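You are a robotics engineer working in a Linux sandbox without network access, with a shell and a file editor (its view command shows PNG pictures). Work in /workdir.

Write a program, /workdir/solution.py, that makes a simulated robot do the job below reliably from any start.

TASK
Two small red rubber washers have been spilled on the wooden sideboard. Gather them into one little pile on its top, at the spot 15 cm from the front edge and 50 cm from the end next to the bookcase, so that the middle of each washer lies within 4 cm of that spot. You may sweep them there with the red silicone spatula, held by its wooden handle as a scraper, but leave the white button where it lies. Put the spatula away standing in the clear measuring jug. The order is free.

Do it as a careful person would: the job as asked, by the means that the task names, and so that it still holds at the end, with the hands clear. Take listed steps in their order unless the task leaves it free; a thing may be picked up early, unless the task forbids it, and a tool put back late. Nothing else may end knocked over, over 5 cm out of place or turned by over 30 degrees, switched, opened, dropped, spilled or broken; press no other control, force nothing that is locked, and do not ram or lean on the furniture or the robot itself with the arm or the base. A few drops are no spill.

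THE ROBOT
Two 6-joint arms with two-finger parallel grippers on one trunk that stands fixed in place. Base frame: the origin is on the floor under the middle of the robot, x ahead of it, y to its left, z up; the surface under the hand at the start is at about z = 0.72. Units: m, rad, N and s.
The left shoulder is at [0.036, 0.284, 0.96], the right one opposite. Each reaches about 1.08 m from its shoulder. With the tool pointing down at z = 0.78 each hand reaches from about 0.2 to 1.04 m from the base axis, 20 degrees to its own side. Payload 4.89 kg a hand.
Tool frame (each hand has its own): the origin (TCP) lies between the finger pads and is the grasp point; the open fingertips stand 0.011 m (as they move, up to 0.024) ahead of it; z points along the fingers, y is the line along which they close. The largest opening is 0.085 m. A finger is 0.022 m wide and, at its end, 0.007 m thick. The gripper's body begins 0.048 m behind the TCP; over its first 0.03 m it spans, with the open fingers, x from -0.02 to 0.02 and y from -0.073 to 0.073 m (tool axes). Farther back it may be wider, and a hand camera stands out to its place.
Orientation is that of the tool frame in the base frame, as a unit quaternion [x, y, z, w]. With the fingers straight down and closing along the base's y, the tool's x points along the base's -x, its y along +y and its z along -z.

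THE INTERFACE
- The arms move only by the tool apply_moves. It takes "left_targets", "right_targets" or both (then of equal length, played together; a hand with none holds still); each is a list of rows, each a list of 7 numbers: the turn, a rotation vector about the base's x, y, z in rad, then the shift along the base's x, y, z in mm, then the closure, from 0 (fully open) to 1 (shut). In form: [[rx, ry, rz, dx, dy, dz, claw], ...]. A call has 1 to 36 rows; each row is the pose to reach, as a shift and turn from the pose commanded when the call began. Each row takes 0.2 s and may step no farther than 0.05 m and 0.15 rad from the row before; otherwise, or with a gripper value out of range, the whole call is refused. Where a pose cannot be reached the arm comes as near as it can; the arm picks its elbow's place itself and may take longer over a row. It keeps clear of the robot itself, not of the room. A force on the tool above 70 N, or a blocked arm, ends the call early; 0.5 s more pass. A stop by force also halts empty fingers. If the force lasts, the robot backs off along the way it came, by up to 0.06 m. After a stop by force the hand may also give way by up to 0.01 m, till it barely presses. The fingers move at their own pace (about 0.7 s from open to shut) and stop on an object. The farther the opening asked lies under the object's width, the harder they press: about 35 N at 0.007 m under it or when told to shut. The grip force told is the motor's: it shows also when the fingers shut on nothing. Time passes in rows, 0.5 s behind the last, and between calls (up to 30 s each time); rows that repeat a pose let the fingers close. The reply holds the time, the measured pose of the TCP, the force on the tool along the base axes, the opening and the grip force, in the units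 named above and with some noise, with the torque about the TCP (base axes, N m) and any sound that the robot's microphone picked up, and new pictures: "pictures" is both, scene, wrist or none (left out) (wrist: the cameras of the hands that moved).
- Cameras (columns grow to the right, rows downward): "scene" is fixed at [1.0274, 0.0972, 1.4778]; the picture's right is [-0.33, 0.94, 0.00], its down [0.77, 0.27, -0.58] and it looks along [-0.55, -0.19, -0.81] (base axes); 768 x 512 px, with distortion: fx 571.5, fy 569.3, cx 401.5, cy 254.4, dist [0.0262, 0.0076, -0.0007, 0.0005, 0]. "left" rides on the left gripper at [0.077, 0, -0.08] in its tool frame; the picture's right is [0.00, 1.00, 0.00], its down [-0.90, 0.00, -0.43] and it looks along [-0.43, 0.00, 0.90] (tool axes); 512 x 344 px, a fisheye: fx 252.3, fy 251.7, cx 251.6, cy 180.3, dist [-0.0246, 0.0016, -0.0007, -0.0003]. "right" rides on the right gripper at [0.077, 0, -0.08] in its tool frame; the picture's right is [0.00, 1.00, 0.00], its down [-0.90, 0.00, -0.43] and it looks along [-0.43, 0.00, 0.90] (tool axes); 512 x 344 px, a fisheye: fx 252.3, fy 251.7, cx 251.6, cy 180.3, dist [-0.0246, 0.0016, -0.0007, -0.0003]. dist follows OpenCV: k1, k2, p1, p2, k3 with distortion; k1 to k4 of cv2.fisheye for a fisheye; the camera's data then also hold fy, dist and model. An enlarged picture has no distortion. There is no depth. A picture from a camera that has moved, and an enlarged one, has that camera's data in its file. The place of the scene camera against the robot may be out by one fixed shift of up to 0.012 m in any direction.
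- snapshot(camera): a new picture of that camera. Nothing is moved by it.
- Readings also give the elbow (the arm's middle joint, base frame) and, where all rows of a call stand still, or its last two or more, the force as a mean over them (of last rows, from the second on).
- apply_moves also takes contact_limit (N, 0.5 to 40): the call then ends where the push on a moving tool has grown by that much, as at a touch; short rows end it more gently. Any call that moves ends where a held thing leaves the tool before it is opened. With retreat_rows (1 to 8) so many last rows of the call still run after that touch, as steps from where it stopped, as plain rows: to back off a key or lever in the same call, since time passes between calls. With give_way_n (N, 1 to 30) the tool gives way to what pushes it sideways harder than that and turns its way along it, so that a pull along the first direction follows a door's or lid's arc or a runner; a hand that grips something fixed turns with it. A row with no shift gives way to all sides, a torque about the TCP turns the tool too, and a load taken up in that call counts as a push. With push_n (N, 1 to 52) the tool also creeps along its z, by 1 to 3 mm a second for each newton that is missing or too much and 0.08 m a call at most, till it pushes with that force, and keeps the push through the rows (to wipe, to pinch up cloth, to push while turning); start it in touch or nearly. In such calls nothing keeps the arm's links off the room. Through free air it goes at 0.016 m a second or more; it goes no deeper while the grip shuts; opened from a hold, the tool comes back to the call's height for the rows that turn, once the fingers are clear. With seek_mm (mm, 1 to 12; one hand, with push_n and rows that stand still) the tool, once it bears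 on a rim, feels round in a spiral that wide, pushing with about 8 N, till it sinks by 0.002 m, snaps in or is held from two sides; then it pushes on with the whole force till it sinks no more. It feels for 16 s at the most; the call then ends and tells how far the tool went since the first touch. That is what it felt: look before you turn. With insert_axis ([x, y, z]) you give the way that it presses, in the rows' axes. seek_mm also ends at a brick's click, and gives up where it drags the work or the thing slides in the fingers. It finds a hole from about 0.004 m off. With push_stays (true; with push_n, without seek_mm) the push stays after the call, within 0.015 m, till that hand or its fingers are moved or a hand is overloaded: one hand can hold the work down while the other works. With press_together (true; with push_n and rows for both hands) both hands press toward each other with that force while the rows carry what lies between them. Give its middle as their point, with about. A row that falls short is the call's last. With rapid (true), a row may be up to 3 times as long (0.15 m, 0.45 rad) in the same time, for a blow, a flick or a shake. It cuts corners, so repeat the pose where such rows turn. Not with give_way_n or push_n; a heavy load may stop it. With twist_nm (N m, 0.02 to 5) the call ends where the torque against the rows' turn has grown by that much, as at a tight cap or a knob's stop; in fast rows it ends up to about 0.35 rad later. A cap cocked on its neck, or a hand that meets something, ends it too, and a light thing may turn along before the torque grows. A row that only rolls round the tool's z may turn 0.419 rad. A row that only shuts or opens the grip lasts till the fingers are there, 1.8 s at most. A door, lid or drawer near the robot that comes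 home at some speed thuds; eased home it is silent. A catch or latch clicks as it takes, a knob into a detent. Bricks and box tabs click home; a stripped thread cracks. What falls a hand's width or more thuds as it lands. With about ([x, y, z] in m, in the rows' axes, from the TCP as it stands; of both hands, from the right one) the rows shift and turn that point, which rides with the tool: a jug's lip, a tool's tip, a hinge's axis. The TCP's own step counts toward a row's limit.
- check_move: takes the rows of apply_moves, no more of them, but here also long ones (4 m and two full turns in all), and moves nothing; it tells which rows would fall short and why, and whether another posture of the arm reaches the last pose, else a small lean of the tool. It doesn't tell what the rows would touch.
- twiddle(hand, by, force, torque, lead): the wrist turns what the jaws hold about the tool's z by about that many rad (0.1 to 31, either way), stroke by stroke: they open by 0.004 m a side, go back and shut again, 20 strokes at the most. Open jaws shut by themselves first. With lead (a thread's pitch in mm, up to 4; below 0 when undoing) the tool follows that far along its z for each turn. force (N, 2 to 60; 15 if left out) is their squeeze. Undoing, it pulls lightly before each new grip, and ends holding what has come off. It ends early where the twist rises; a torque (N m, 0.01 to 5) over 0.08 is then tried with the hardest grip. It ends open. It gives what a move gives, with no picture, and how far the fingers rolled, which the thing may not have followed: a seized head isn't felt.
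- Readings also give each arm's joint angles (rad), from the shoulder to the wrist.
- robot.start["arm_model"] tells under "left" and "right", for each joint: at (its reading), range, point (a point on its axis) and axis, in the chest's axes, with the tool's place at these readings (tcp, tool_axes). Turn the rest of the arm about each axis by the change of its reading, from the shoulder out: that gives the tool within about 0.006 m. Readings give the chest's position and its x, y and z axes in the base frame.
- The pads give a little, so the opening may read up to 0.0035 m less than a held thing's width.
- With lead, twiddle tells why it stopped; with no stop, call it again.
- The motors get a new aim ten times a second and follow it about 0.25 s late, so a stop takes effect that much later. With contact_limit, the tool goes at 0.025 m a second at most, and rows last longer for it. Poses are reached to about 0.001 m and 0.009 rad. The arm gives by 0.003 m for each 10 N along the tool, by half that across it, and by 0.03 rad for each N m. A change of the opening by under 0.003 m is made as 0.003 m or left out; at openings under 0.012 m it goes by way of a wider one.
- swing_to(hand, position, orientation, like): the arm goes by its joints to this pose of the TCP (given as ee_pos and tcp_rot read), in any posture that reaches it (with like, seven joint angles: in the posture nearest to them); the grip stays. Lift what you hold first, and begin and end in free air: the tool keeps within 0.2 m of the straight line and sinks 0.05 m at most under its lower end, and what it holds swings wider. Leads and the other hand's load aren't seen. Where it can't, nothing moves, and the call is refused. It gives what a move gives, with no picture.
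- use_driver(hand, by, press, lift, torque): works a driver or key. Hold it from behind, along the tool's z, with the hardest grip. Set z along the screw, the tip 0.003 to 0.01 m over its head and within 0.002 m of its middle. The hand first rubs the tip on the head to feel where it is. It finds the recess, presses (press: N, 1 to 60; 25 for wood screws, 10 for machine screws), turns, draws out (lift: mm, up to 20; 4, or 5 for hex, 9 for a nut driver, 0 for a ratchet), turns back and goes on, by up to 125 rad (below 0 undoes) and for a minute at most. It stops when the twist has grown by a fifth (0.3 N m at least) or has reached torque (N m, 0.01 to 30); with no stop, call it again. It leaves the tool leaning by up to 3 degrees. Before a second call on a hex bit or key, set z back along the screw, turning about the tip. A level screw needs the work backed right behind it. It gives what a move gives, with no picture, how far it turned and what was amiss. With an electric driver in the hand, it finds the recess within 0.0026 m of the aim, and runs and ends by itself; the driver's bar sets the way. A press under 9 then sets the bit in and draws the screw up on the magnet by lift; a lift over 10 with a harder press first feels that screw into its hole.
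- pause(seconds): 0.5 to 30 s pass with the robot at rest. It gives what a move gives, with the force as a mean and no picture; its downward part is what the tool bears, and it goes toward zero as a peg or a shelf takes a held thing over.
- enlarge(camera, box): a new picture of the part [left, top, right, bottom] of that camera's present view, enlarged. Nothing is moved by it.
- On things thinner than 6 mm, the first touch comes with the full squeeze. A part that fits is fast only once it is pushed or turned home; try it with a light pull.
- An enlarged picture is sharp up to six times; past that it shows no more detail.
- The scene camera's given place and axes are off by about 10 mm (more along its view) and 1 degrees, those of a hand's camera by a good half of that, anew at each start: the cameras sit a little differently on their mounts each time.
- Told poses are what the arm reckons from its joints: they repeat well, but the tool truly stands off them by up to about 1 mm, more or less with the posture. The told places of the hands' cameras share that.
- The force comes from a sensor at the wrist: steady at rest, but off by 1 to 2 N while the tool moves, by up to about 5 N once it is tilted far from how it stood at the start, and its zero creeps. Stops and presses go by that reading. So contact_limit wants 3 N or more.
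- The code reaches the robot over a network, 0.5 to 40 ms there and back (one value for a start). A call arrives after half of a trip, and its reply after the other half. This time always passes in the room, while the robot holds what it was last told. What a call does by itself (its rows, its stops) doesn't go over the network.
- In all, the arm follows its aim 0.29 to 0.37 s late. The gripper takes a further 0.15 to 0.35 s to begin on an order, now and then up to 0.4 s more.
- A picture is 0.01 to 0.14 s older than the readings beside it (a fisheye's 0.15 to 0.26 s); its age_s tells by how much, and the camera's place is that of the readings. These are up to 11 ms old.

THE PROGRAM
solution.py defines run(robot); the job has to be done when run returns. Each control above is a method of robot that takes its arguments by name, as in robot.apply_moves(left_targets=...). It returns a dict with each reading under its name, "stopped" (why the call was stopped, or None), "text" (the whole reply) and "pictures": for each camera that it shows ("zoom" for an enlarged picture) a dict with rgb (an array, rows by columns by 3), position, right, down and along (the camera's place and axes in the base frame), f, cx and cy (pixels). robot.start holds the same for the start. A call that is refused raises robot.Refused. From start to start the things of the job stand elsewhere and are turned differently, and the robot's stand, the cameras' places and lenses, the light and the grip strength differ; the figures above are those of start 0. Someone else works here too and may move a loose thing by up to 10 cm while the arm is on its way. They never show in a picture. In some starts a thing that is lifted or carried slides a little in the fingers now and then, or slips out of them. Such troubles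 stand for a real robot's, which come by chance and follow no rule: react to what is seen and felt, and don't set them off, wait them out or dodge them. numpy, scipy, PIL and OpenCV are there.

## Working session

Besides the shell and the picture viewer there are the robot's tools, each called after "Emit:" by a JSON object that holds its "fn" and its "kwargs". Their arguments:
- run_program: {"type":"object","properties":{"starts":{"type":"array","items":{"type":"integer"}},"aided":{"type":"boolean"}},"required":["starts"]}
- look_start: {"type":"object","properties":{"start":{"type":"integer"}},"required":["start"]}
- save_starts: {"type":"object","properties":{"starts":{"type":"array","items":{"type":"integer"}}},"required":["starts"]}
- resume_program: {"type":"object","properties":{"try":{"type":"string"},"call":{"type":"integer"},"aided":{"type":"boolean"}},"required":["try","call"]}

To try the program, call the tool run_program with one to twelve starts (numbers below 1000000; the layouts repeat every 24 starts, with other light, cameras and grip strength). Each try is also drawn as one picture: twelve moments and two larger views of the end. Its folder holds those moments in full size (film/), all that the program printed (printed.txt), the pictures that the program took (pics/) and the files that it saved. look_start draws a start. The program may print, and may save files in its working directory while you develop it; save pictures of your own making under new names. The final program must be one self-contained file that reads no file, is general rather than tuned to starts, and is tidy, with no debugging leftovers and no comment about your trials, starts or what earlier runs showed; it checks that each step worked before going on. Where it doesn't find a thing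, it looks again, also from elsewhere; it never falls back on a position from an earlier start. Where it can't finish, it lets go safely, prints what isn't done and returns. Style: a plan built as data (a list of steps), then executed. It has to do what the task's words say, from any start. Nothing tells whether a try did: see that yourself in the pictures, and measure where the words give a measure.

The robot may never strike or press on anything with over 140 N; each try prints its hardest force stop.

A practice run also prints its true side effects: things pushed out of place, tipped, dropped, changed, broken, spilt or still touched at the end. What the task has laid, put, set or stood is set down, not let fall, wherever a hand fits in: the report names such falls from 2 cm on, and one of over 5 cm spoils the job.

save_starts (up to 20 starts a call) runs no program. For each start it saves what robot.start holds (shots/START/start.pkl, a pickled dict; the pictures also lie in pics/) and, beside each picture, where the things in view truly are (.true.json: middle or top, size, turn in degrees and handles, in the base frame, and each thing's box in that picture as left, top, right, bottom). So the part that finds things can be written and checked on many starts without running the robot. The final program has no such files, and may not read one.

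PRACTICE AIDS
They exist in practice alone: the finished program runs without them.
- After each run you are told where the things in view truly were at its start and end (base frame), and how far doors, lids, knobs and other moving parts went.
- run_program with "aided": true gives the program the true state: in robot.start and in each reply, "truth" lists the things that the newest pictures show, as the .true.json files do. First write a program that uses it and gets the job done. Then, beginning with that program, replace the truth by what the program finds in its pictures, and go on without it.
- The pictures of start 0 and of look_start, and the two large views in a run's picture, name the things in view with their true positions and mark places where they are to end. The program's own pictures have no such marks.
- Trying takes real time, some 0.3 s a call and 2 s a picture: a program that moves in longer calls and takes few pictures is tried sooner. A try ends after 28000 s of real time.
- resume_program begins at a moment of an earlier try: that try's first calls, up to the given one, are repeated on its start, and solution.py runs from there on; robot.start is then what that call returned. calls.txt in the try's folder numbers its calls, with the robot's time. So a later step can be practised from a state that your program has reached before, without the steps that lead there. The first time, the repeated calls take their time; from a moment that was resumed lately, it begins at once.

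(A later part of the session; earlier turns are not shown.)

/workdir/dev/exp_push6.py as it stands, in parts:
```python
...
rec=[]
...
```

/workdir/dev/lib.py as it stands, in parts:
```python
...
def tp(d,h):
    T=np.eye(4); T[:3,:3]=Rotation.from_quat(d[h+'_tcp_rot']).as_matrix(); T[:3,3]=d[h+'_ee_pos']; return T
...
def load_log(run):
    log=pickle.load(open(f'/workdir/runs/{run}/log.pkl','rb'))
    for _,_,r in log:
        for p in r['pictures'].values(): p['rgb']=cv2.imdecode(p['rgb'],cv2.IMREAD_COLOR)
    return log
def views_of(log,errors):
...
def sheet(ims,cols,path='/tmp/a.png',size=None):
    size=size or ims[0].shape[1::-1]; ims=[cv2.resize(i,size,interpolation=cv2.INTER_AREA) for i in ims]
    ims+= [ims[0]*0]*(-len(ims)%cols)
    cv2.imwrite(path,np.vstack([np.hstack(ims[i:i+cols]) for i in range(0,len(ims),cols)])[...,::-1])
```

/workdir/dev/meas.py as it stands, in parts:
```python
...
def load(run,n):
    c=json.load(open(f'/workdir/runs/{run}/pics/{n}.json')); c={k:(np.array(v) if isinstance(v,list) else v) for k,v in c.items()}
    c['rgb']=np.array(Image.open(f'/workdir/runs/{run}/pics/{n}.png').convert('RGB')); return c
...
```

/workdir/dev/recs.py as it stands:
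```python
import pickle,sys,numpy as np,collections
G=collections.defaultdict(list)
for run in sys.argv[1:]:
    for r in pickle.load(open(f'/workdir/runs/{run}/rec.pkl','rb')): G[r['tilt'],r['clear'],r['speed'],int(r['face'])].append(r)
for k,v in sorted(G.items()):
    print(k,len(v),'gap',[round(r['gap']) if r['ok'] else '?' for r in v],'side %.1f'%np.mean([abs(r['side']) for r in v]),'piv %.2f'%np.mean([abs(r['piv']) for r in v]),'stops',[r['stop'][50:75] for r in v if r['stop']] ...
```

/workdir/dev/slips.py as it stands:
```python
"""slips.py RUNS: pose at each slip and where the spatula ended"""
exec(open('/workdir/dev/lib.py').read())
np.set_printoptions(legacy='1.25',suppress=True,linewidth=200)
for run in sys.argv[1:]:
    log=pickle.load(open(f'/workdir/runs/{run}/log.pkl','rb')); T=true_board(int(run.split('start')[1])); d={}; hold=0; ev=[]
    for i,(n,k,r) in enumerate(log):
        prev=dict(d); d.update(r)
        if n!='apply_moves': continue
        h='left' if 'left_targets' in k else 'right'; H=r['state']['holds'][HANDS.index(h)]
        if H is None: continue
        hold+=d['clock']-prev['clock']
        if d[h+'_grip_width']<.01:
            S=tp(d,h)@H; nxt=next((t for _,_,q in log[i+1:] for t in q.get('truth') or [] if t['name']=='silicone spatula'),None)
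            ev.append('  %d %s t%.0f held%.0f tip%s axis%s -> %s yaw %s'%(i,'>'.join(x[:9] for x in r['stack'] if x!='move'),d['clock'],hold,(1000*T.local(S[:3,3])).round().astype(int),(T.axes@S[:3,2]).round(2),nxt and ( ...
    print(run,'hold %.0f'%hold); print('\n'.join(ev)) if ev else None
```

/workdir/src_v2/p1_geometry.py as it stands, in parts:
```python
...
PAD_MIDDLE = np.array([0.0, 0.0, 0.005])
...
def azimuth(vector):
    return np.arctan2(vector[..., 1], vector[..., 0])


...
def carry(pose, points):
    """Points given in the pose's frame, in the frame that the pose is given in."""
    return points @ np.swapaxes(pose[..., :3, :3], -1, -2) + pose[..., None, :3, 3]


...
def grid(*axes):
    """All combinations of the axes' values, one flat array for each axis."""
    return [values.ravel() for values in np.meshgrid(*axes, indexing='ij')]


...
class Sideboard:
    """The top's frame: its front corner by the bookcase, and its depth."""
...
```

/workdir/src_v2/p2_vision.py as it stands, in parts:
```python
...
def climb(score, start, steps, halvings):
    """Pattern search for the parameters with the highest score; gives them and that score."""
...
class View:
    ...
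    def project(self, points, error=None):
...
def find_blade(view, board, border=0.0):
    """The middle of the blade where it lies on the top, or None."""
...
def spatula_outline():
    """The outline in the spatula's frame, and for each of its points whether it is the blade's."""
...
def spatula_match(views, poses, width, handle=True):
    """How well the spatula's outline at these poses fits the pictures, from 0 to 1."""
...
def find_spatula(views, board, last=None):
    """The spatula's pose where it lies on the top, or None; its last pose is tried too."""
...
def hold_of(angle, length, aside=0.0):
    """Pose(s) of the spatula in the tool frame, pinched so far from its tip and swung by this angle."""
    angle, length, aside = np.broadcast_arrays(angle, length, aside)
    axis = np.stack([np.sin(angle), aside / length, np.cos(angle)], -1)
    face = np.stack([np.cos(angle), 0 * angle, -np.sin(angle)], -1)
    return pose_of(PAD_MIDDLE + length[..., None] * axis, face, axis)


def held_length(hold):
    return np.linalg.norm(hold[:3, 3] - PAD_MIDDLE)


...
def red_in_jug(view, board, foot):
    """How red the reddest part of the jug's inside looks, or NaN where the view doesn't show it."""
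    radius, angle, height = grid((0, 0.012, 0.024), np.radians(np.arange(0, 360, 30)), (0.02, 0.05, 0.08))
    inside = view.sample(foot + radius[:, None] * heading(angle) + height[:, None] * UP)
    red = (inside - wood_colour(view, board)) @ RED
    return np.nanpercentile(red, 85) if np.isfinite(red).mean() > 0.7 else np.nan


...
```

```bash
cd /workdir && export OMP_NUM_THREADS=1; python dev/recs.py 021_start{27,43,44,47} | cut -c1-170 | sed 's/stops.*//'; python - <<'E'
import pickle
for s in (27,43,44,47):
    print(s, ' '.join('%d%s:%d/%.1f%s'%(r['tilt'],r['clear'][0],r['gap'],r['piv'],('!' if '70' in r['stop'] else 'S') if r['stop'] else '') for r in pickle.load(open(f'runs/021_start{s}/rec.pkl','rb'))))
E
```

```text
(7, 'A', 25, 1) 24 gap [16, 11, 16, 16, 19, 9, 12, 14, 15, 15, 19, 16, 15, 13, 5, 18, 15, 11, 23, 15, 11, 7, 13, 10] side 1.6 piv 0.93 
(7, 'B', 25, 1) 24 gap [16, 11, 16, 14, 13, 16, '?', 21, 7, 25, 14, 16, 15, 11, 9, 18, 16, 13, 14, 16, 15, 8, 13, 13] side 1.6 piv 0.96 
(7, 'C', 25, 1) 24 gap [13, 13, 12, 16, 13, 10, 11, 13, 15, 10, 17, 16, 18, 11, 8, 16, 13, 13, 17, 19, 5, 11, 15, 14] side 1.5 piv 0.85 
(7, 'D', 25, 1) 24 gap [16, 13, 17, 24, 23, 13, 16, '?', 14, 14, 11, 20, 16, 10, 13, 13, 15, 13, 14, 13, 11, 14, 15, 14] side 1.3 piv 0.37 
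(11, 'A', 25, 1) 23 gap [16, 23, 11, 10, 43, 32, 11, 13, 14, 15, 12, 10, 17, 9, 19, 13, 15, 15, 18, 24, 11, 19, 4] side 2.1 piv 1.21 
(11, 'B', 25, 1) 23 gap [16, 16, 24, 12, '?', 13, '?', 12, 14, 14, 9, 8, 15, 10, 13, 18, 13, 15, 11, 16, 9, 13, 11] side 1.1 piv 0.58 
(11, 'C', 25, 1) 22 gap [14, 19, 16, 14, 16, '?', 13, 13, 23, 10, 9, 16, 7, 15, 16, 12, 15, 10, 17, 8, 14, 14] side 1.6 piv 0.67 
(11, 'D', 25, 1) 22 gap [16, 33, 15, 15, '?', 12, 13, 14, 20, 11, 9, 19, 9, 13, 14, 16, 18, 13, 17, 7, 20, 10] side 1.1 piv 0.44 
27 11A:16/1.5S 11B:15/0.2 11C:13/0.9S 11D:16/0.5 7B:15/0.0 7C:13/0.7 7D:15/0.0 7A:16/1.3 7C:13/-1.0 7D:13/-0.2 7A:11/-0.8 7B:11/-0.1 11D:32/0.5 11A:23/1.0 11B:15/0.5 11C:19/1.2S 11A:11/-0.3 11B:24/0.4 7B:16/1.0 7C:11/0.8S 7D:17/1.0S 7A:16/0.6 7C:15/0.6 7D:24/0.6S 7A:15/0.7 7B:14/0.8S 11D:15/-0.4 11A:10/-0.4 11B:12/-0.5 11C:16/0.2 11A:43/1.8! 11B:15/0.5S 11C:14/0.9 11D:14/0.7S 7B:13/-0.1 7C:12/-0.2 7D:23/-0.2 7A:19/-0.2 7C:10/0.5S 7D:13/0.1 7A:9/1.0S 7B:16/0.3 11D:14/-0.1 11A:32/-1.0 11B:13/-0.2 11C:15/0.1 11A:11/0.5 11B:16/0.7 11C:14/0.0 11D:11/0.2 7B:21/2.1 7C:11/0.9S 7D:16/-0.3S 7A:11/0.2 7C:12/-0.3S 7D:14/-0.2 7A:13/-0.3 7B:21/0.1
43 11A:12/1.1 11B:11/0.5 11C:13/0.2 11D:12/0.5 7B:6/2.5 7C:15/0.8S 7D:14/0.1 7A:14/1.2S 7C:10/-0.5 7D:13/0.0S 7A:15/-1.0 7B:24/-0.2 11D:13/0.7 11A:13/5.0 11B:13/0.0 11C:12/0.6 11A:15/-0.3 11B:14/-0.6 11C:22/-0.4 11D:19/0.0 7B:13/1.5 7C:16/1.0S 7D:11/0.1 7A:18/2.6S 7C:15/-1.2 7D:19/-0.8 7A:16/-0.6 7B:15/-0.4 11D:10/0.4 11A:11/0.9 11B:9/0.5 11C:10/0.7 11A:10/2.3 11B:8/0.8S 11C:9/0.7 11D:8/-0.0 7B:14/0.4 7C:17/-1.1 7D:15/0.0 7A:15/-0.8 7C:10/1.5 7D:9/0.3 7A:13/1.0 7B:10/0.7 11D:19/0.3 11A:16/-0.1 11B:14/-1.2 11C:15/0.2 11A:9/1.3 11B:10/0.1 11C:6/1.1S 11D:9/1.1 7B:8/1.4 7C:7/1.3S 7D:12/0.4S 7A:5/0.0
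44 11A:18/1.1S 11B:13/1.0 11C:14/0.4S 11D:13/0.2 7B:17/1.3S 7C:15/1.2S 7D:12/0.9 7A:17/0.9S 7C:12/-1.0 7D:14/-0.4 7A:14/-0.3 7B:16/-0.6 11D:14/0.3 11A:12/0.6 11B:17/0.2 11C:15/0.6 11A:14/-1.2 11B:12/-0.9S 11C:11/-0.6 11D:16/-0.3 7B:12/0.8S 7C:13/0.7S 7D:13/0.4 7A:10/2.8S 7C:17/-0.5S 7D:13/-0.3 7A:22/-0.9 7B:14/-0.8 11D:18/0.0 11A:14/3.6 11B:15/2.1 11C:15/1.0S 11A:17/1.3S 11B:11/0.6S 11C:10/1.1S 11D:12/1.0 7B:16/-1.0 7C:18/-1.0S 7D:13/-0.1 7A:15/0.1 7C:4/0.2S 7D:10/1.2 7A:10/1.3 7B:14/0.7S 11D:17/-0.2 11A:24/-0.9 11B:15/0.1 11C:16/-0.7 11A:10/0.6 11B:9/0.9 11C:8/0.7S 11D:6/1.8 7B:8/2.7 7C:10/0.0S 7D:13/0.5S 7A:7/0.9S
47 11A:18/0.8 11B:13/0.7 11C:13/2.0 11D:19/0.2 7B:13/2.0 7C:14/1.9S 7D:14/0.5 7A:13/2.4S 7C:13/1.5 7D:14/0.3 7A:10/0.7S 7B:12/1.5 11D:10/0.2 11A:3/0.1S 11B:11/-0.1 11C:14/0.3S
```

```bash
cd /workdir && python - <<'E'
s=open('dev/exp_push6.py').read()
a=s.index('PROF='); b=s.index('rec=[]')
s=s[:a]+'''PROF={'flat':([0,36],[.8,.8]),'up':([0,3,36],[.7,.7,1.6])}
S=[('flat',10),('up',10),('flat',6),('up',6)]
BLOCKS=[(6,S),(4,S[1:]+S[:1]),(8,S[2:]+S[:2]),(6,S[3:]+S[:3])]
'''+s[b:]
open('dev/exp_push7.py','w').write(s)
E
cat src/p*.py dev/exp_push7.py > solution.py; python -c "exec(open('solution.py').read())"
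```

```text
(no output)
```

Emit:
{"fn": "run_program", "kwargs": {"starts": [27,43,44], "aided": true}}

```text
start 27: the program ran to its end; ended at 358 s after 157 calls; force stops 0; side effects: none; picture: runs/022_start27/film.png
truly, at the start (base frame, m): tap washer middle [0.364, -0.415, 0.722], turned -102.0 degrees; teak sideboard top top [0.971, 0.019, 0.72], turned -135.0 degrees; tap washer middle [0.626, -0.173, 0.722], turned -67.0 degrees; silicone spatula middle [0.737, -0.072, 0.726], turned 133.0 degrees; water jug top [1.051, 0.141, 0.724], turned -151.0 degrees; metronome rod middle [0.486, -0.373, 0.855], turned to 0.0 degrees (shut -32.0, open 32.0); metronome middle [0.53, -0.417, 0.825], turned -135.0 degrees; coat button middle [0.667, -0.393, 0.722], turned 45.0 degrees; metronome catch middle [0.481, -0.368, 0.782], slid to 0.0 (shut 0.0, open 0.04); top teak sideboard drawer middle [0.551, -0.306, 0.597], slid to 0.0 (shut 0.0, open 0.338)
truly, at the end (base frame, m): tap washer middle [0.364, -0.415, 0.722], turned -102.0 degrees; teak sideboard top top [0.971, 0.019, 0.72], turned -135.0 degrees; tap washer middle [0.831, -0.073, 0.722], turned -60.0 degrees; silicone spatula middle [0.64, -0.044, 0.726], turned -81.0 degrees; water jug top [1.051, 0.141, 0.724], turned -151.0 degrees; top teak sideboard drawer middle [0.551, -0.306, 0.597], slid to 0.0 (shut 0.0, open 0.338); metronome catch middle [0.481, -0.368, 0.782], slid to 0.0 (shut 0.0, open 0.04); metronome rod middle [0.486, -0.373, 0.855], turned to 0.0 degrees (shut -32.0, open 32.0); coat button middle [0.667, -0.393, 0.722], turned 45.0 degrees; metronome middle [0.53, -0.417, 0.825], turned -135.0 degrees; measuring jug middle [1.038, 0.134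, 0.792], turned -151.0 degrees; book middle [0.338, -0.687, 1.216], turned -135.0 degrees
truly, parts that move: metronome rod turns from -32 (shut) to 32 (open) degrees: 0 at the start, 0 to 0 on the way, 0 at the end; metronome catch slides from 0 (shut) to 40 (open) mm: 0 at the start, 0 to 0 on the way, 0 at the end; top teak sideboard drawer slides from 0 (shut) to 338 (open) mm: 0 at the start, 0 to 0 on the way, 0 at the end; record player tone arm turns from 0 (shut) to 44 (open) degrees: 0 at the start, 0 to 0 on the way, 0 at the end; right teak sideboard door turns from 0 (shut) to 108 (open) degrees: 0 at the start, 0 to 0 on the way, 0 at the end; middle teak sideboard drawer slides from 0 (shut) to 338 (open) mm: 0 at the start, 0 to 0 on the way, 0 at the end; metronome key turns from 0 (shut) to 360 (open) degrees: 0 at the start, 0 to 0 on the way, 0 at the end
Not done: the washers lie at the spot
Not done: the spatula stands in the jug
Not done: the hands are clear

start 43: the program ran to its end; ended at 160 s after 98 calls; force stops 0; side effects: bowl scraper on the floor; picture: runs/022_start43/film.png
truly, at the start (base frame, m): tap washer middle [0.522, -0.236, 0.722], turned -63.0 degrees; teak sideboard top top [1.006, 0.054, 0.72], turned -135.0 degrees; tap washer middle [0.765, 0.004, 0.722], turned 67.0 degrees; silicone spatula middle [0.94, 0.139, 0.726], turned -56.0 degrees; metronome rod middle [0.522, -0.338, 0.855], turned to 0.0 degrees (shut -32.0, open 32.0); metronome middle [0.566, -0.382, 0.825], turned -135.0 degrees; metronome catch middle [0.516, -0.332, 0.782], slid to 0.0 (shut 0.0, open 0.04); coat button middle [0.826, -0.235, 0.722], turned 45.0 degrees; top teak sideboard drawer middle [0.587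, -0.271, 0.597], slid to 0.0 (shut 0.0, open 0.338); measuring jug middle [1.08, 0.238, 0.792], turned -16.0 degrees
truly, at the end (base frame, m): tap washer middle [0.522, -0.236, 0.722], turned -63.0 degrees; teak sideboard top top [1.006, 0.054, 0.72], turned -135.0 degrees; tap washer middle [0.765, 0.004, 0.722], turned 67.0 degrees; silicone spatula middle [0.422, 0.266, 0.007], turned -19.0 degrees; water jug top [1.066, 0.242, 0.724], turned -16.0 degrees; measuring jug middle [1.08, 0.238, 0.792], turned -16.0 degrees; book middle [0.374, -0.651, 1.216], turned -135.0 degrees; book middle [0.364, -0.675, 1.215], turned -135.0 degrees; book middle [0.346, -0.685, 1.219], turned -135.0 degrees
truly, parts that move: metronome rod turns from -32 (shut) to 32 (open) degrees: 0 at the start, 0 to 0 on the way, 0 at the end; metronome catch slides from 0 (shut) to 40 (open) mm: 0 at the start, 0 to 0 on the way, 0 at the end; top teak sideboard drawer slides from 0 (shut) to 338 (open) mm: 0 at the start, 0 to 0 on the way, 0 at the end; record player tone arm turns from 0 (shut) to 44 (open) degrees: 0 at the start, 0 to 0 on the way, 0 at the end; metronome key turns from 0 (shut) to 360 (open) degrees: 0 at the start, 0 to 0 on the way, 0 at the end; right teak sideboard door turns from 0 (shut) to 108 (open) degrees: 0 at the start, 0 to 0 on the way, 0 at the end
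Trying to take the spatula by its handle: the spatula slipped out of the fingers.
Trying to experiment: the spatula slipped out of the fingers.
Not done: the washers lie at the spot
Not done: the spatula stands in the jug
Not done: the hands are clear

start 44: the program ran to its end; ended at 370 s after 161 calls; force stops 0; side effects: none; picture: runs/022_start44/film.png
truly, at the start (base frame, m): tap washer middle [0.505, -0.274, 0.722], turned -40.0 degrees; teak sideboard top top [0.971, 0.019, 0.72], turned -135.0 degrees; tap washer middle [0.683, -0.085, 0.722], turned -67.0 degrees; silicone spatula middle [0.782, -0.201, 0.726], turned -131.0 degrees; water jug top [1.049, 0.21, 0.724], turned 154.0 degrees; metronome rod middle [0.486, -0.373, 0.855], turned to 0.0 degrees (shut -32.0, open 32.0); metronome middle [0.53, -0.417, 0.825], turned -135.0 degrees; metronome catch middle [0.481, -0.368, 0.782], slid to 0.0 (shut 0.0, open 0.04); coat button middle [0.651, -0.41, 0.722], turned 45.0 degrees; top teak sideboard drawer middle [0.551, -0.306, 0.597], slid to 0.0 (shut 0.0, open 0.338)
truly, at the end (base frame, m): tap washer middle [0.505, -0.274, 0.722], turned -40.0 degrees; teak sideboard top top [0.971, 0.019, 0.72], turned -135.0 degrees; tap washer middle [0.868, -0.063, 0.722], turned -72.0 degrees; silicone spatula middle [0.658, -0.027, 0.726], turned -81.0 degrees; water jug top [1.049, 0.21, 0.724], turned 154.0 degrees; top teak sideboard drawer middle [0.551, -0.306, 0.597], slid to 0.0 (shut 0.0, open 0.338); metronome rod middle [0.486, -0.373, 0.855], turned to 0.0 degrees (shut -32.0, open 32.0); metronome catch middle [0.481, -0.368, 0.782], slid to 0.0 (shut 0.0, open 0.04); coat button middle [0.651, -0.41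, 0.722], turned 45.0 degrees; book middle [0.338, -0.687, 1.216], turned -135.0 degrees; measuring jug middle [1.036, 0.216, 0.792], turned 154.0 degrees; metronome middle [0.53, -0.417, 0.825], turned -135.0 degrees
truly, parts that move: metronome rod turns from -32 (shut) to 32 (open) degrees: 0 at the start, 0 to 0 on the way, 0 at the end; metronome catch slides from 0 (shut) to 40 (open) mm: 0 at the start, 0 to 0 on the way, 0 at the end; top teak sideboard drawer slides from 0 (shut) to 338 (open) mm: 0 at the start, 0 to 0 on the way, 0 at the end; record player tone arm turns from 0 (shut) to 44 (open) degrees: 0 at the start, 0 to 0 on the way, 0 at the end; metronome key turns from 0 (shut) to 360 (open) degrees: 0 at the start, 0 to 0 on the way, 0 at the end; middle teak sideboard drawer slides from 0 (shut) to 338 (open) mm: 0 at the start, 0 to 0 on the way, 0 at the end; right teak sideboard door turns from 0 (shut) to 108 (open) degrees: 0 at the start, 0 to 0 on the way, 0 at the end
Not done: the washers lie at the spot
Not done: the spatula stands in the jug
Not done: the hands are clear
```

```bash
cd /workdir && export OMP_NUM_THREADS=1; python dev/recs.py 022_start{27,44} | cut -c1-130; python - <<'E'
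import pickle
for s in (27,44):
    print(s, ' '.join('%d%s%d:%d/%.1f%s'%(r['tilt'],r['clear'][0],r['speed'],r['gap'],r['piv'],('!' if '70' in r['stop'] else 'S') if r['stop'] else '') for r in pickle.load(open(f'runs/022_start{s}/rec.pkl','rb'))))
E
python dev/slips.py 013_start32 016_start{39,42,45,46,51,52} | cut -c1-170
```

```text
(4, 'flat', 6, 1) 4 gap [15, 17, 18, 19] side 0.7 piv 0.32 stops []
(4, 'flat', 10, 1) 4 gap [15, 17, 16, 15] side 1.3 piv 0.15 stops []
(4, 'up', 6, 1) 4 gap [14, 16, 17, 16] side 1.3 piv 0.51 stops []
(4, 'up', 10, 1) 4 gap [14, 17, 17, 16] side 0.8 piv 0.51 stops []
(6, 'flat', 6, 1) 5 gap [27, 17, 21, 19, 20] side 3.0 piv 0.19 stops []
(6, 'flat', 10, 1) 6 gap [18, 17, 26, 12, 25, 17] side 2.7 piv 0.14 stops []
(6, 'up', 6, 1) 6 gap [22, 27, 17, 15, 18, 18] side 2.4 piv 0.27 stops []
(6, 'up', 10, 1) 6 gap [33, 15, 17, 15, 23, 27] side 2.5 piv 0.20 stops []
(8, 'flat', 6, 1) 4 gap [17, 24, 13, 18] side 1.8 piv 0.11 stops []
(8, 'flat', 10, 1) 3 gap [22, 20, 14] side 0.9 piv 0.20 stops []
(8, 'up', 6, 1) 4 gap [17, 23, 11, 19] side 1.9 piv 0.20 stops []
(8, 'up', 10, 1) 3 gap [24, 29, 16] side 1.9 piv 0.53 stops []
27 6f10:17/0.0 6u10:32/0.2 6f6:26/0.1 6u6:21/0.0 4u10:14/-0.5 4f6:15/-0.2 4u6:14/-0.4 4f10:14/-0.3 8f6:17/-0.0 8u6:16/0.1 8f10:21/0.1 8u10:23/0.7 6u6:27/-0.1 6f10:16/-0.2 6u10:14/-0.2 6f6:17/-0.1 6f10:25/0.0 6u10:17/0.1 6f6:20/0.1 6u6:16/0.1 4u10:16/-0.6 4f6:17/-0.1 4u6:15/-0.3 4f10:17/0.3 8f6:23/0.0 8u6:22/0.1 8f10:20/0.1 8u10:29/-0.1
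44 6f10:12/-0.4 6u10:14/0.3 6f6:18/-0.0 6u6:15/0.6 4u10:16/-1.0 4f6:18/-0.3 4u6:16/-0.4 4f10:15/0.0 8f6:13/-0.3 8u6:11/-0.6 8f10:13/0.5 8u10:15/0.8 6u6:17/-0.5 6f10:25/-0.0 6u10:22/-0.3 6f10:16/0.1 6u10:26/0.1 6f6:20/0.6 6u6:18/0.3 4u10:15/0.0 4f6:19/0.7 4u6:15/0.9 4f10:15/0.0 8f6:18/0.1 8u6:18/0.0
013_start32 hold 102
  56 sweep t130 held51 tip[449 114   0] axis[ 0.16  0.11 -0.98] -> [321  15   6] yaw -40
016_start39 hold 324
  24 take_spat>pick_up t49 held1 tip[618 262  42] axis[0.03 1.   0.  ] -> [615 124   7] yaw -88
  38 take_spat>lay_down>travel t76 held4 tip[626 181  41] axis[-0.  1. -0.] -> [624  44   6] yaw -91
  281 stand_in_ t384 held295 tip[848 260  80] axis[ 0.12  0.32 -0.94] -> [755 116   8] yaw -113
  307 take_spat>pick_up t428 held304 tip[699 180  42] axis[-0.  1.  0.] -> [699  42   7] yaw -90
016_start42 hold 353
  188 stand_in_>travel t412 held330 tip[696 187  85] axis[ 0.06  0.18 -0.98] -> [768 113   7] yaw -163
  200 take_spat>lay_down>travel t433 held334 tip[646 184  42] axis[-0.1  1.   0. ] -> [691  56   7] yaw -114
016_start45 hold 15
  38 experimen>travel t76 held15 tip[622 169  42] axis[-0.15  0.47 -0.87] -> [ 699   15 -713] yaw -55
016_start46 hold 165
  45 experimen t100 held27 tip[436  98   1] axis[ 0.17  0.08 -0.98] -> [295  26   7] yaw -37
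016_start51 hold 317
  190 sweep>travel t392 held317 tip[131  80  23] axis[ 0.19  0.03 -0.98] -> [-758 -687 -673] yaw 111
016_start52 hold 259
  25 take_spat>lay_down>travel t54 held5 tip[566 195  42] axis[-0.15  0.99  0.01] -> [604  92   6] yaw -115
```

```bash
cd /workdir
cat > dev/t_hold.py <<'E'
exec(open('/workdir/dev/lib.py').read())
np.set_printoptions(legacy='1.25',suppress=True,linewidth=200)
def fit(view,tool,length):
    def score(trials,width): return spatula_match([view],tool@hold_of(*trials.T),width,handle=False)-8*np.abs(trials[:,1]-length)
    starts=np.column_stack(grid(np.radians(np.arange(-30,90,1.5)),length,np.arange(-2,3)*0.005))
    best=starts[np.argmax(score(starts,6))]
    return climb(lambda t:score(t,2),best,(0.01,0.008,0.002),4)
for run in sys.argv[1:]:
    log=load_log(run); E=log[-1][2]['state']['errors']; out={'left':[],'scene':[]}
    for v in views_of(log,E):
        H=v.reply.get('state',{}).get('holds',[None])[0]
        sp=[t for t in v.reply.get('truth') or [] if t['name']=='silicone spatula']
        if H is None or H[2,2]<.7 or v.camera=='right' or not sp or v.call>int(130): continue
        P=tp(v.reply,'left'); c=carry(np.linalg.inv(P),np.array([sp[0]['centre']]))[0]-PAD_MIDDLE; a=np.degrees(np.arctan2(c[0],c[2]))
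        b,m=fit(v,P,held_length(H)); out[v.camera].append('%.0f%+.0f/%.0f(%.2f)'%(a,np.degrees(b[0])-a,1000*(b[1]-held_length(H)),m))
    for c in out: print(run,c,' '.join(out[c][:9]))
E
OMP_NUM_THREADS=1 python dev/t_hold.py 016_start39 013_start{25,28,30,33,36} | cut -c1-220
```

```text
016_start39 left 29+0/-2(0.61) 29+1/0(0.62) 46-8/0(0.41) 61+1/0(0.12) 60+1/0(0.14) 60+1/0(0.14) 60-4/0(0.18) 61-6/0(0.15) 60-5/0(0.18)
016_start39 scene 60-7/0(0.07) 60-9/0(0.23) 60-9/0(0.28) 61-8/0(0.48) 60-9/0(0.17) 60-9/0(0.23) 61-10/0(0.25) 60-10/0(0.28) 61-10/0(0.27)
013_start25 left 26+0/0(0.42) 26-2/0(0.40) 26-1/-1(0.41) 26-1/0(0.42) 26-1/0(0.44) 26-1/0(0.43) 26+0/-1(0.43) 26-1/0(0.40)
013_start25 scene 26+3/0(0.52) 26+0/0(0.50) 27-0/0(0.56) 26+1/0(0.52) 26+1/0(0.52) 26+1/0(0.56) 26+1/-1(0.55) 26-0/0(0.41)
013_start28 left 27+0/0(0.41) 26-1/0(0.40) 27-0/0(0.40) 27+0/0(0.48) 26+0/0(0.51) 26+0/0(0.50) 27+0/0(0.50) 27+0/0(0.50) 27-0/0(0.48)
013_start28 scene 27-0/0(0.54) 26+0/0(0.54) 27-1/0(0.56) 27-0/0(0.44) 26-0/0(0.49) 26+1/0(0.48) 27+0/0(0.49) 27+0/0(0.48) 27+0/0(0.56)
013_start30 left 27-1/0(0.43) 26-0/0(0.41) 26-2/0(0.43) 26-1/0(0.44) 26-0/0(0.45) 26-0/0(0.45) 26+0/0(0.58) 26-1/0(0.19)
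013_start30 scene 26+0/0(0.50) 26-1/0(0.52) 26-0/0(0.59) 26+0/0(0.57) 26+0/0(0.58) 26+0/0(0.60) 26-1/0(0.28) 26-2/0(0.12)
013_start33 left 27-0/-2(0.61) 27-0/-3(0.61) 28-0/0(0.63) 27-0/-2(0.58) 27+0/0(0.48) 27-1/0(0.44) 25-1/0(0.43) 26-2/0(0.58) 26-2/0(0.23)
013_start33 scene 27-0/0(0.51) 27-1/0(0.49) 27-0/0(0.42) 27-0/0(0.40) 27+1/0(0.68) 27-0/0(0.61) 25-1/0(0.63) 26-0/0(0.36) 26-2/0(0.11)
013_start36 left 29-1/0(0.38) 29-1/0(0.38) 28+1/0(0.51) 28+1/0(0.52) 28+1/0(0.49) 31+1/-3(0.56) 33-2/0(0.19)
013_start36 scene 29-1/0(0.53) 29-1/0(0.51) 28+1/0(0.55) 28+1/0(0.60) 28+1/0(0.62) 31+2/0(0.50) 33+2/0(0.31)
```

```bash
cd /workdir && cat > dev/t_injug.py <<'E'
exec(open('/workdir/dev/lib.py').read())
for run in sys.argv[1:]:
    log=load_log(run); S=log[-1][2]['state']; B=Sideboard(S['board']['corner'],S['board']['axes'][1],S['board']['depth']); yes=[]; no=[]
    for v in views_of(log,S['errors']):
        st=v.reply.get('state')
        if not st or st['jug'] is None or any(h is not None for h in st['holds']): continue
        sp=[t for _,_,r in log[v.call:] for t in r.get('truth') or [] if t['name']=='silicone spatula']
        inside=bool(sp) and sp[0]['centre'][2]>.8
        (yes if inside else no).append('%s%.2f'%(v.camera[0],red_in_jug(v,B,st['jug'])))
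    print(run,'in:',' '.join(yes[:8]),'| out max',max([x for x in no if 'nan' not in x],key=lambda x:float(x[1:]),default=None))
E
OMP_NUM_THREADS=1 python dev/t_injug.py 016_start{39,41,42,43,44,46,47,52} 013_start{25,26,27,28,29,30,31,32,33,35,36,38} | cut -c1-150
```

```text
016_start39 in: l0.41 s0.20 l0.23 s0.18 l0.41 s0.19 lnan s0.18 | out max l0.09
016_start41 in: l0.35 s0.48 l0.41 s0.38 | out max l0.12
016_start42 in: l0.42 s0.67 l0.41 s0.66 | out max l0.05
016_start43 in: l0.33 s0.26 lnan s0.26 | out max l0.03
016_start44 in: l0.29 s0.70 lnan s0.64 | out max s0.03
016_start46 in: l0.37 s0.49 l0.34 s0.53 | out max l0.09
016_start47 in: l0.32 snan l0.29 s0.32 lnan s0.18 lnan s0.34 | out max l0.06
016_start52 in: l0.29 s0.79 lnan s0.78 | out max l0.06
013_start25 in: l0.71 s0.65 l0.66 s0.65 | out max l0.05
013_start26 in: l0.31 s0.55 lnan s0.52 | out max s0.02
013_start27 in: l0.39 s0.61 lnan s0.61 | out max l0.06
013_start28 in: l0.28 s0.37 lnan s0.33 | out max r0.04
013_start29 in: l0.25 s0.65 lnan s0.64 | out max l0.07
013_start30 in: l0.32 s0.35 lnan s0.36 | out max s0.03
013_start31 in: l0.71 s0.65 lnan s0.66 | out max l0.06
013_start32 in: l0.39 s0.83 lnan s0.80 | out max s0.04
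013_start33 in: l0.37 s0.29 l0.37 s0.27 | out max l0.25
013_start35 in: l0.30 s0.71 l0.41 s0.60 | out max r0.09
013_start36 in: l0.35 s0.54 l0.38 s0.57 | out max s0.06
013_start38 in: l0.28 s0.32 lnan s0.28 | out max l0.03
```

```bash
cd /workdir && export OMP_NUM_THREADS=1; cat runs/013_start35/printed.txt | cut -c1-120; python dev/show.py 013_start35 18 40 | cut -c1-120
```

```text
Trying to take the spatula by its handle: the spatula is not where it was.
Done: the washers lie at the spot
Done: the spatula stands in the jug
Done: the hands are clear
18 take_spat>pick_up>travel r t44 [803 209 128]  w46 F1 
19 take_spat>pick_up>look r 
21 take_spat>pick_up r t46 [807 208  58]  w46 F1 
22 take_spat>pick_up r t49 [807 209  28]  w46 F0 
23 take_spat>pick_up>open_to r t51 [807 209  28]  w17 F1 
24 take_spat>pick_up r t52 [807 209  62] tip[955 203  41] w17 F1 
25 take_spat>lay_down>travel r t56 [744  33  64] tip[744 181  42] w17 F0 
26 take_spat>lay_down r t60 [745  34  28] tip[744 181   7] w17 F0 
27 take_spat>lay_down>open_to r t62 [745  34  28]  w46 F0 
28 take_spat>lay_down r t64 [744  33  74]  w46 F0 
29 take_spat>lay_down>look_at>travel r t66 [650 103 152]  w46 F0 
30 take_spat>lay_down>look_at>look r 
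32 search>go_to_out>travel>park r t71 [188  41 660]  w46 F1 
33 search>go_to_out>travel l t75 [475   1 330]  w85 F1 
34 search>look l 
36 take_spat>pick_up>open_to l t77 [475   1 330]  w46 F1 
37 take_spat>pick_up>travel l t83 [702 -39 141]  w46 F2 
38 take_spat>pick_up>travel l t84 [740 -47 108]  w46 F3 
39 take_spat>pick_up>look l 
```

```bash
cd /workdir && export OMP_NUM_THREADS=1; cat > /tmp/t35.py <<'E'
exec(open('/workdir/dev/lib.py').read())
log=load_log('013_start35'); S=log[30][2]['state']; B=Sideboard(S['board']['corner'],S['board']['axes'][1],S['board']['depth'])
V=[v for v in views_of(log,S['errors']) if v.call in(30,31)]
sp=[t for t in log[31][2]['truth']+log[30][2]['truth'] if t['name']=='silicone spatula'][0]
print(S['spatula'][:3,3]-.133*S['spatula'][:3,2],sp['centre'],sp['yaw'],np.degrees(azimuth(S['spatula'][:3,2])))
ims=[]
for v in V:
    print(v.camera,find_blade(v,B),spatula_match([v],S['spatula'][None],5),spatula_match([v],S['spatula'][None],2), find_spatula([v],B,S['spatula']) is not None)
    im=v.picture['rgb'].copy(); im[np.isnan(v.colour[...,0])]//=2
    for p in v.project(carry(S['spatula'],spatula_outline()[0])):
        if np.isfinite(p).all(): cv2.circle(im,tuple(int(x) for x in p),1,(0,255,0),-1)
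    ims.append(im)
sheet(ims,2,size=(640,430))
E
python /tmp/t35.py
```

```text
[0.80866458 0.10287148 0.7265    ] [0.808, 0.103, 0.726] -46.0 -45.11964735406788
right [0.86566649 0.04468841 0.7265    ] [0.79369795] [0.39406128] True
scene [0.86219062 0.04040084 0.7265    ] [0.30948813] [0.12716873] True
```

View /tmp/a.png

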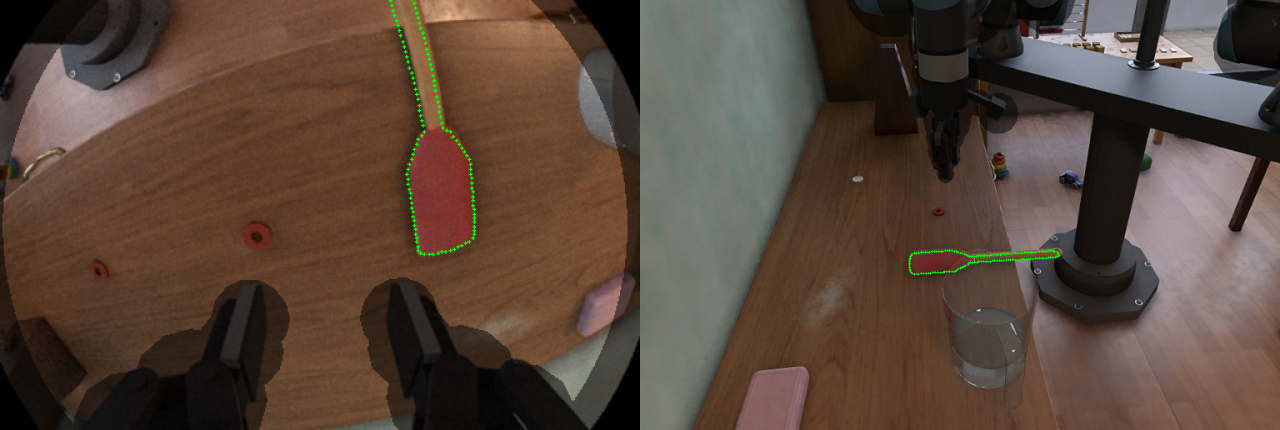

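```bash
cd /workdir && cat dev/ed.py dev/mock.py
```

```text
import re
def sub(path, old, new, count=1):
    s=open(path).read(); assert s.count(old)>=1,(path,old[:60]); open(path,'w').write(s.replace(old,new,count))
def between(path, a, b, new):
    s=open(path).read(); i=s.index(a); j=s.index(b,i) if b else len(s); open(path,'w').write(s[:i]+new+s[j:])
"""Kinematic stand-in for the robot, with perception replaced by the truth: tests the planners."""
exec(open('/workdir/dev/lib.py').read())
import traceback
JUGS={16:((0.831,-0.041),-28),17:((1.007,0.058),-152),18:((1.06,0.243),144),23:((0.936,0.154),34)}
class Fake:
    class Refused(Exception): pass
    def __init__(s,n,seed=None):
        s.start=pickle.load(open(f'/workdir/shots/{n}/start.pkl','rb')); s.d={k:v for k,v in s.start.items() if k!='pictures'}
        tr=truth(n); g=lambda k:[t for t in tr if t['name']==k]; s.board=b=true_board(n); f=lambda p,h=0:np.array([p[0],p[1],.72+h])
        s.washers={i:f(t['centre'],.002) for i,t in enumerate(g('tap washer'))}; s.button=f(g('coat button')[0]['centre'],.002); s.metronome=f(g('metronome')[0]['centre'])
        j=(g('water jug')[0]['top'],g('water jug')[0]['yaw']) if g('water jug') else JUGS[n]; s.jug,s.jug_handle=f(j[0]),np.radians(j[1])
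        t=g('silicone spatula')[0]; a=np.radians(t['yaw']); s.spatula=lying(f(t['centre'])+(.133-BLADE_MIDDLE)*heading(a),a)
        s.pose={h:tp(s.d,h) for h in HANDS}; s.held=None; s.stowed=False; s.clock=s.hold_time=s.risk=0; s.t0=time.process_time(); s.calls=0; s.looks=0; s.events=[]; s.rng=np.random.default_rng(seed or 0)
        if seed:
            what=s.rng.choice(['spatula','jug','w0','w1'])
            for _ in range(200):
                sh=s.rng.uniform(.04,.1)*heading(s.rng.uniform(0,7)); R=Room(); R.board=b; R.surveyed=True
                for k in('button','metronome','jug','jug_handle','spatula'): setattr(R,k,getattr(s,k))
                R.washers=dict(s.washers)
                if what=='spatula': new=turned(shifted(s.spatula,sh),s.rng.uniform(-.4,.4)); B=placed(new,spatula_balls()); ig='spatula'
                elif what=='jug': new=s.jug+sh; B=np.array([[*(new+.02*UP),.05],[*(new+.08*UP+.06*heading(s.jug_handle)),.05]]); ig='jug'
                else: ig=int(what[1]); new=s.washers[ig]+sh; B=np.array([[*new,.012]])
                if R.clearances(B,(ig,'sideboard')).min()>.005 and (b.inset(B[:,:3])-B[:,3]).min()>.01 and (what!='jug' or gap(new,b.at(*SPOT))>.11):
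                    if ig in(0,1): s.washers[ig]=new
                    else: setattr(s,what,new)
                    s.events.append(f'moved {what} {(b.axes@sh)[:2].round(2)}'); break
    def apply_moves(s,contact_limit=None,**k):
        (key,rows),=k.items(); h=key[:-8]; A=s.pose[h]; stopped=None; prev=np.zeros(6); s.calls+=1; s.tick(.5+time.process_time()-s.t0); assert len(rows)<=36
        for r in np.array(rows):
            if np.linalg.norm(r[3:6]-prev[3:])>50 or (Rotation.from_rotvec(r[:3])*Rotation.from_rotvec(prev[:3]).inv()).magnitude()>.15: raise s.Refused('step')
            prev=r[:6]; T=np.eye(4); T[:3,:3]=Rotation.from_rotvec(r[:3]).as_matrix()@A[:3,:3]; T[:3,3]=A[:3,3]+r[3:6]/1000; s.tick(.2)
            if s.held and s.held[0]==h:
                S=T@s.held[1]; old=s.spatula
                if abs(S[2,2])>.8 and s.board.inset(S[:3,3])>0:
                    floor=.72+(JUG_FLOOR if gap(S[:3,3],s.jug)<.04 else 0)
                    if S[2,3]<floor-1e-5: assert contact_limit,'rammed'; T[2,3]+=floor-S[2,3]; S=T@s.held[1]; stopped='touch'
                    if S[2,3]<.723 and gap(S[:3,3],old[:3,3])>1e-4:
                        e=unit(level(S[:3,3]-old[:3,3]))
                        for i in (0,1):
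                            w=s.washers[i]; a=(w-S[:3,3])@e
                            if 0<a<.014 and abs(np.cross(e,w-S[:3,3])[2])<.028: s.washers[i]=w+(.014-a)*(e+np.cross(UP,e)*s.rng.normal(0,.2))+e*(s.rng.random()<.03)*.018
                            o=s.washers[1-i]-s.washers[i]
                            if np.linalg.norm(o)<.024: s.washers[1-i]=s.washers[i]+.024*unit(o)
                s.spatula=S
            s.pose[h]=T
            if stopped: break
        c=rows[-1][6]; w=.085*(1-c)
        if c==1:
            if not s.held:
                H=np.linalg.inv(s.pose[h])@s.spatula; tw=np.arcsin(H[1,2])
                if abs(tw)>.05: p=carry(s.pose[h],PAD_MIDDLE[None])[0]; L=gap(p,s.spatula[:3,3]); ax=unit(level(s.spatula[:3,2]-H[1,2]*s.pose[h][:3,1])); s.spatula=lying(p+(L-BLADE_MIDDLE)*ax,azimuth(ax)); s.events.append('tw%.0f'%np.degrees(tw))
                H=np.linalg.inv(s.pose[h])@s.spatula; s.held=(h,H); s.events.append(f'{h[0]}:a{np.degrees(np.arctan2(H[0,2],H[2,2])):.0f},L{np.linalg.norm(H[:3,3]-PAD_MIDDLE):.3f}')
            w=.017 if np.linalg.norm(s.held[1][:3,3])>.1 else .054
        elif s.held and s.held[0]==h:
            s.held=None; s.stowed=abs(s.spatula[2,2])>.8
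            s.events.append('jug' if s.stowed else 'laid %s %.0f'%(s.board.local(s.spatula[:3,3])[:2].round(2),np.degrees(np.arctan2(s.spatula[:3,2]@s.board.along,s.spatula[:3,2]@s.board.backward))))
        s.d.update({h+'_ee_pos':s.pose[h][:3,3].copy(),h+'_tcp_rot':Rotation.from_matrix(s.pose[h][:3,:3]).as_quat(),h+'_grip_width':w,'stopped':stopped})
        s.t0=time.process_time(); return dict(s.d)
    def tick(s,dt):
        s.clock+=dt
        if s.held:
            R=Room(); R.board=s.board; R.metronome=s.metronome; s.hold_time+=dt
            if gap(s.spatula[:3,3],s.jug)>.04: s.risk+=dt*R.exposure(s.spatula)
def _note(job,views):
    s,r=job.robot,job.room; s.looks+=1; s.tick(1.5)
    for k in('button','metronome','jug','jug_handle'): setattr(r,k,getattr(s,k))
    r.washers={i:w+level(s.rng.normal(0,.001,3)) for i,w in s.washers.items()}; r.stowed=s.stowed; r.missing=set()
    if not s.held: r.spatula=s.spatula if s.stowed else turned(shifted(s.spatula,level(s.rng.normal(0,.001,3))),s.rng.normal(0,.005))
    return {0,1,'jug','spatula'}
Job.view=lambda job,*a:job
Job.note=_note
find_hold=lambda job,tool,L:job.robot.held[1]
rough_sideboard=lambda v:v[0].robot.board
find_end=fit_edges=lambda v,b:b
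calibrate=lambda *a:None
_sb=set_blade_down
def set_blade_down(hand,blade):
    f=sys._getframe(1); st=f.f_locals['stroke'].style
    hand.job.robot.events.append('%d%s%s'%(round(np.degrees(st.tilt)),'fb'[int(st.face<0)],'*'*int(st.behind<.025))); return _sb(hand,blade)
if __name__=='__main__':
    import io
    for a in sys.argv[1:]:
        n,seed=(list(map(int,a.split(':')))+[None])[:2]; F=Fake(n,seed); t=time.time(); out=io.StringIO()
        try:
            with contextlib.redirect_stdout(out): run(F)
        except Exception: print([(f.name,f.lineno) for f in traceback.extract_tb(sys.exc_info()[2])],repr(sys.exc_info()[1]))
        msgs=Counter(l for l in out.getvalue().splitlines() if not l.startswith('Done'))
        print(a,'%.0fs hold %.0f risk %.0f %dc %dl cpu %.0f|'%(F.clock,F.hold_time,F.risk,F.calls,F.looks,time.time()-t),' '.join(F.events),'|',[round(1000*gap(w,F.board.at(*SPOT))) for w in F.washers.values()],dict(msgs) or '',flush=True)
```

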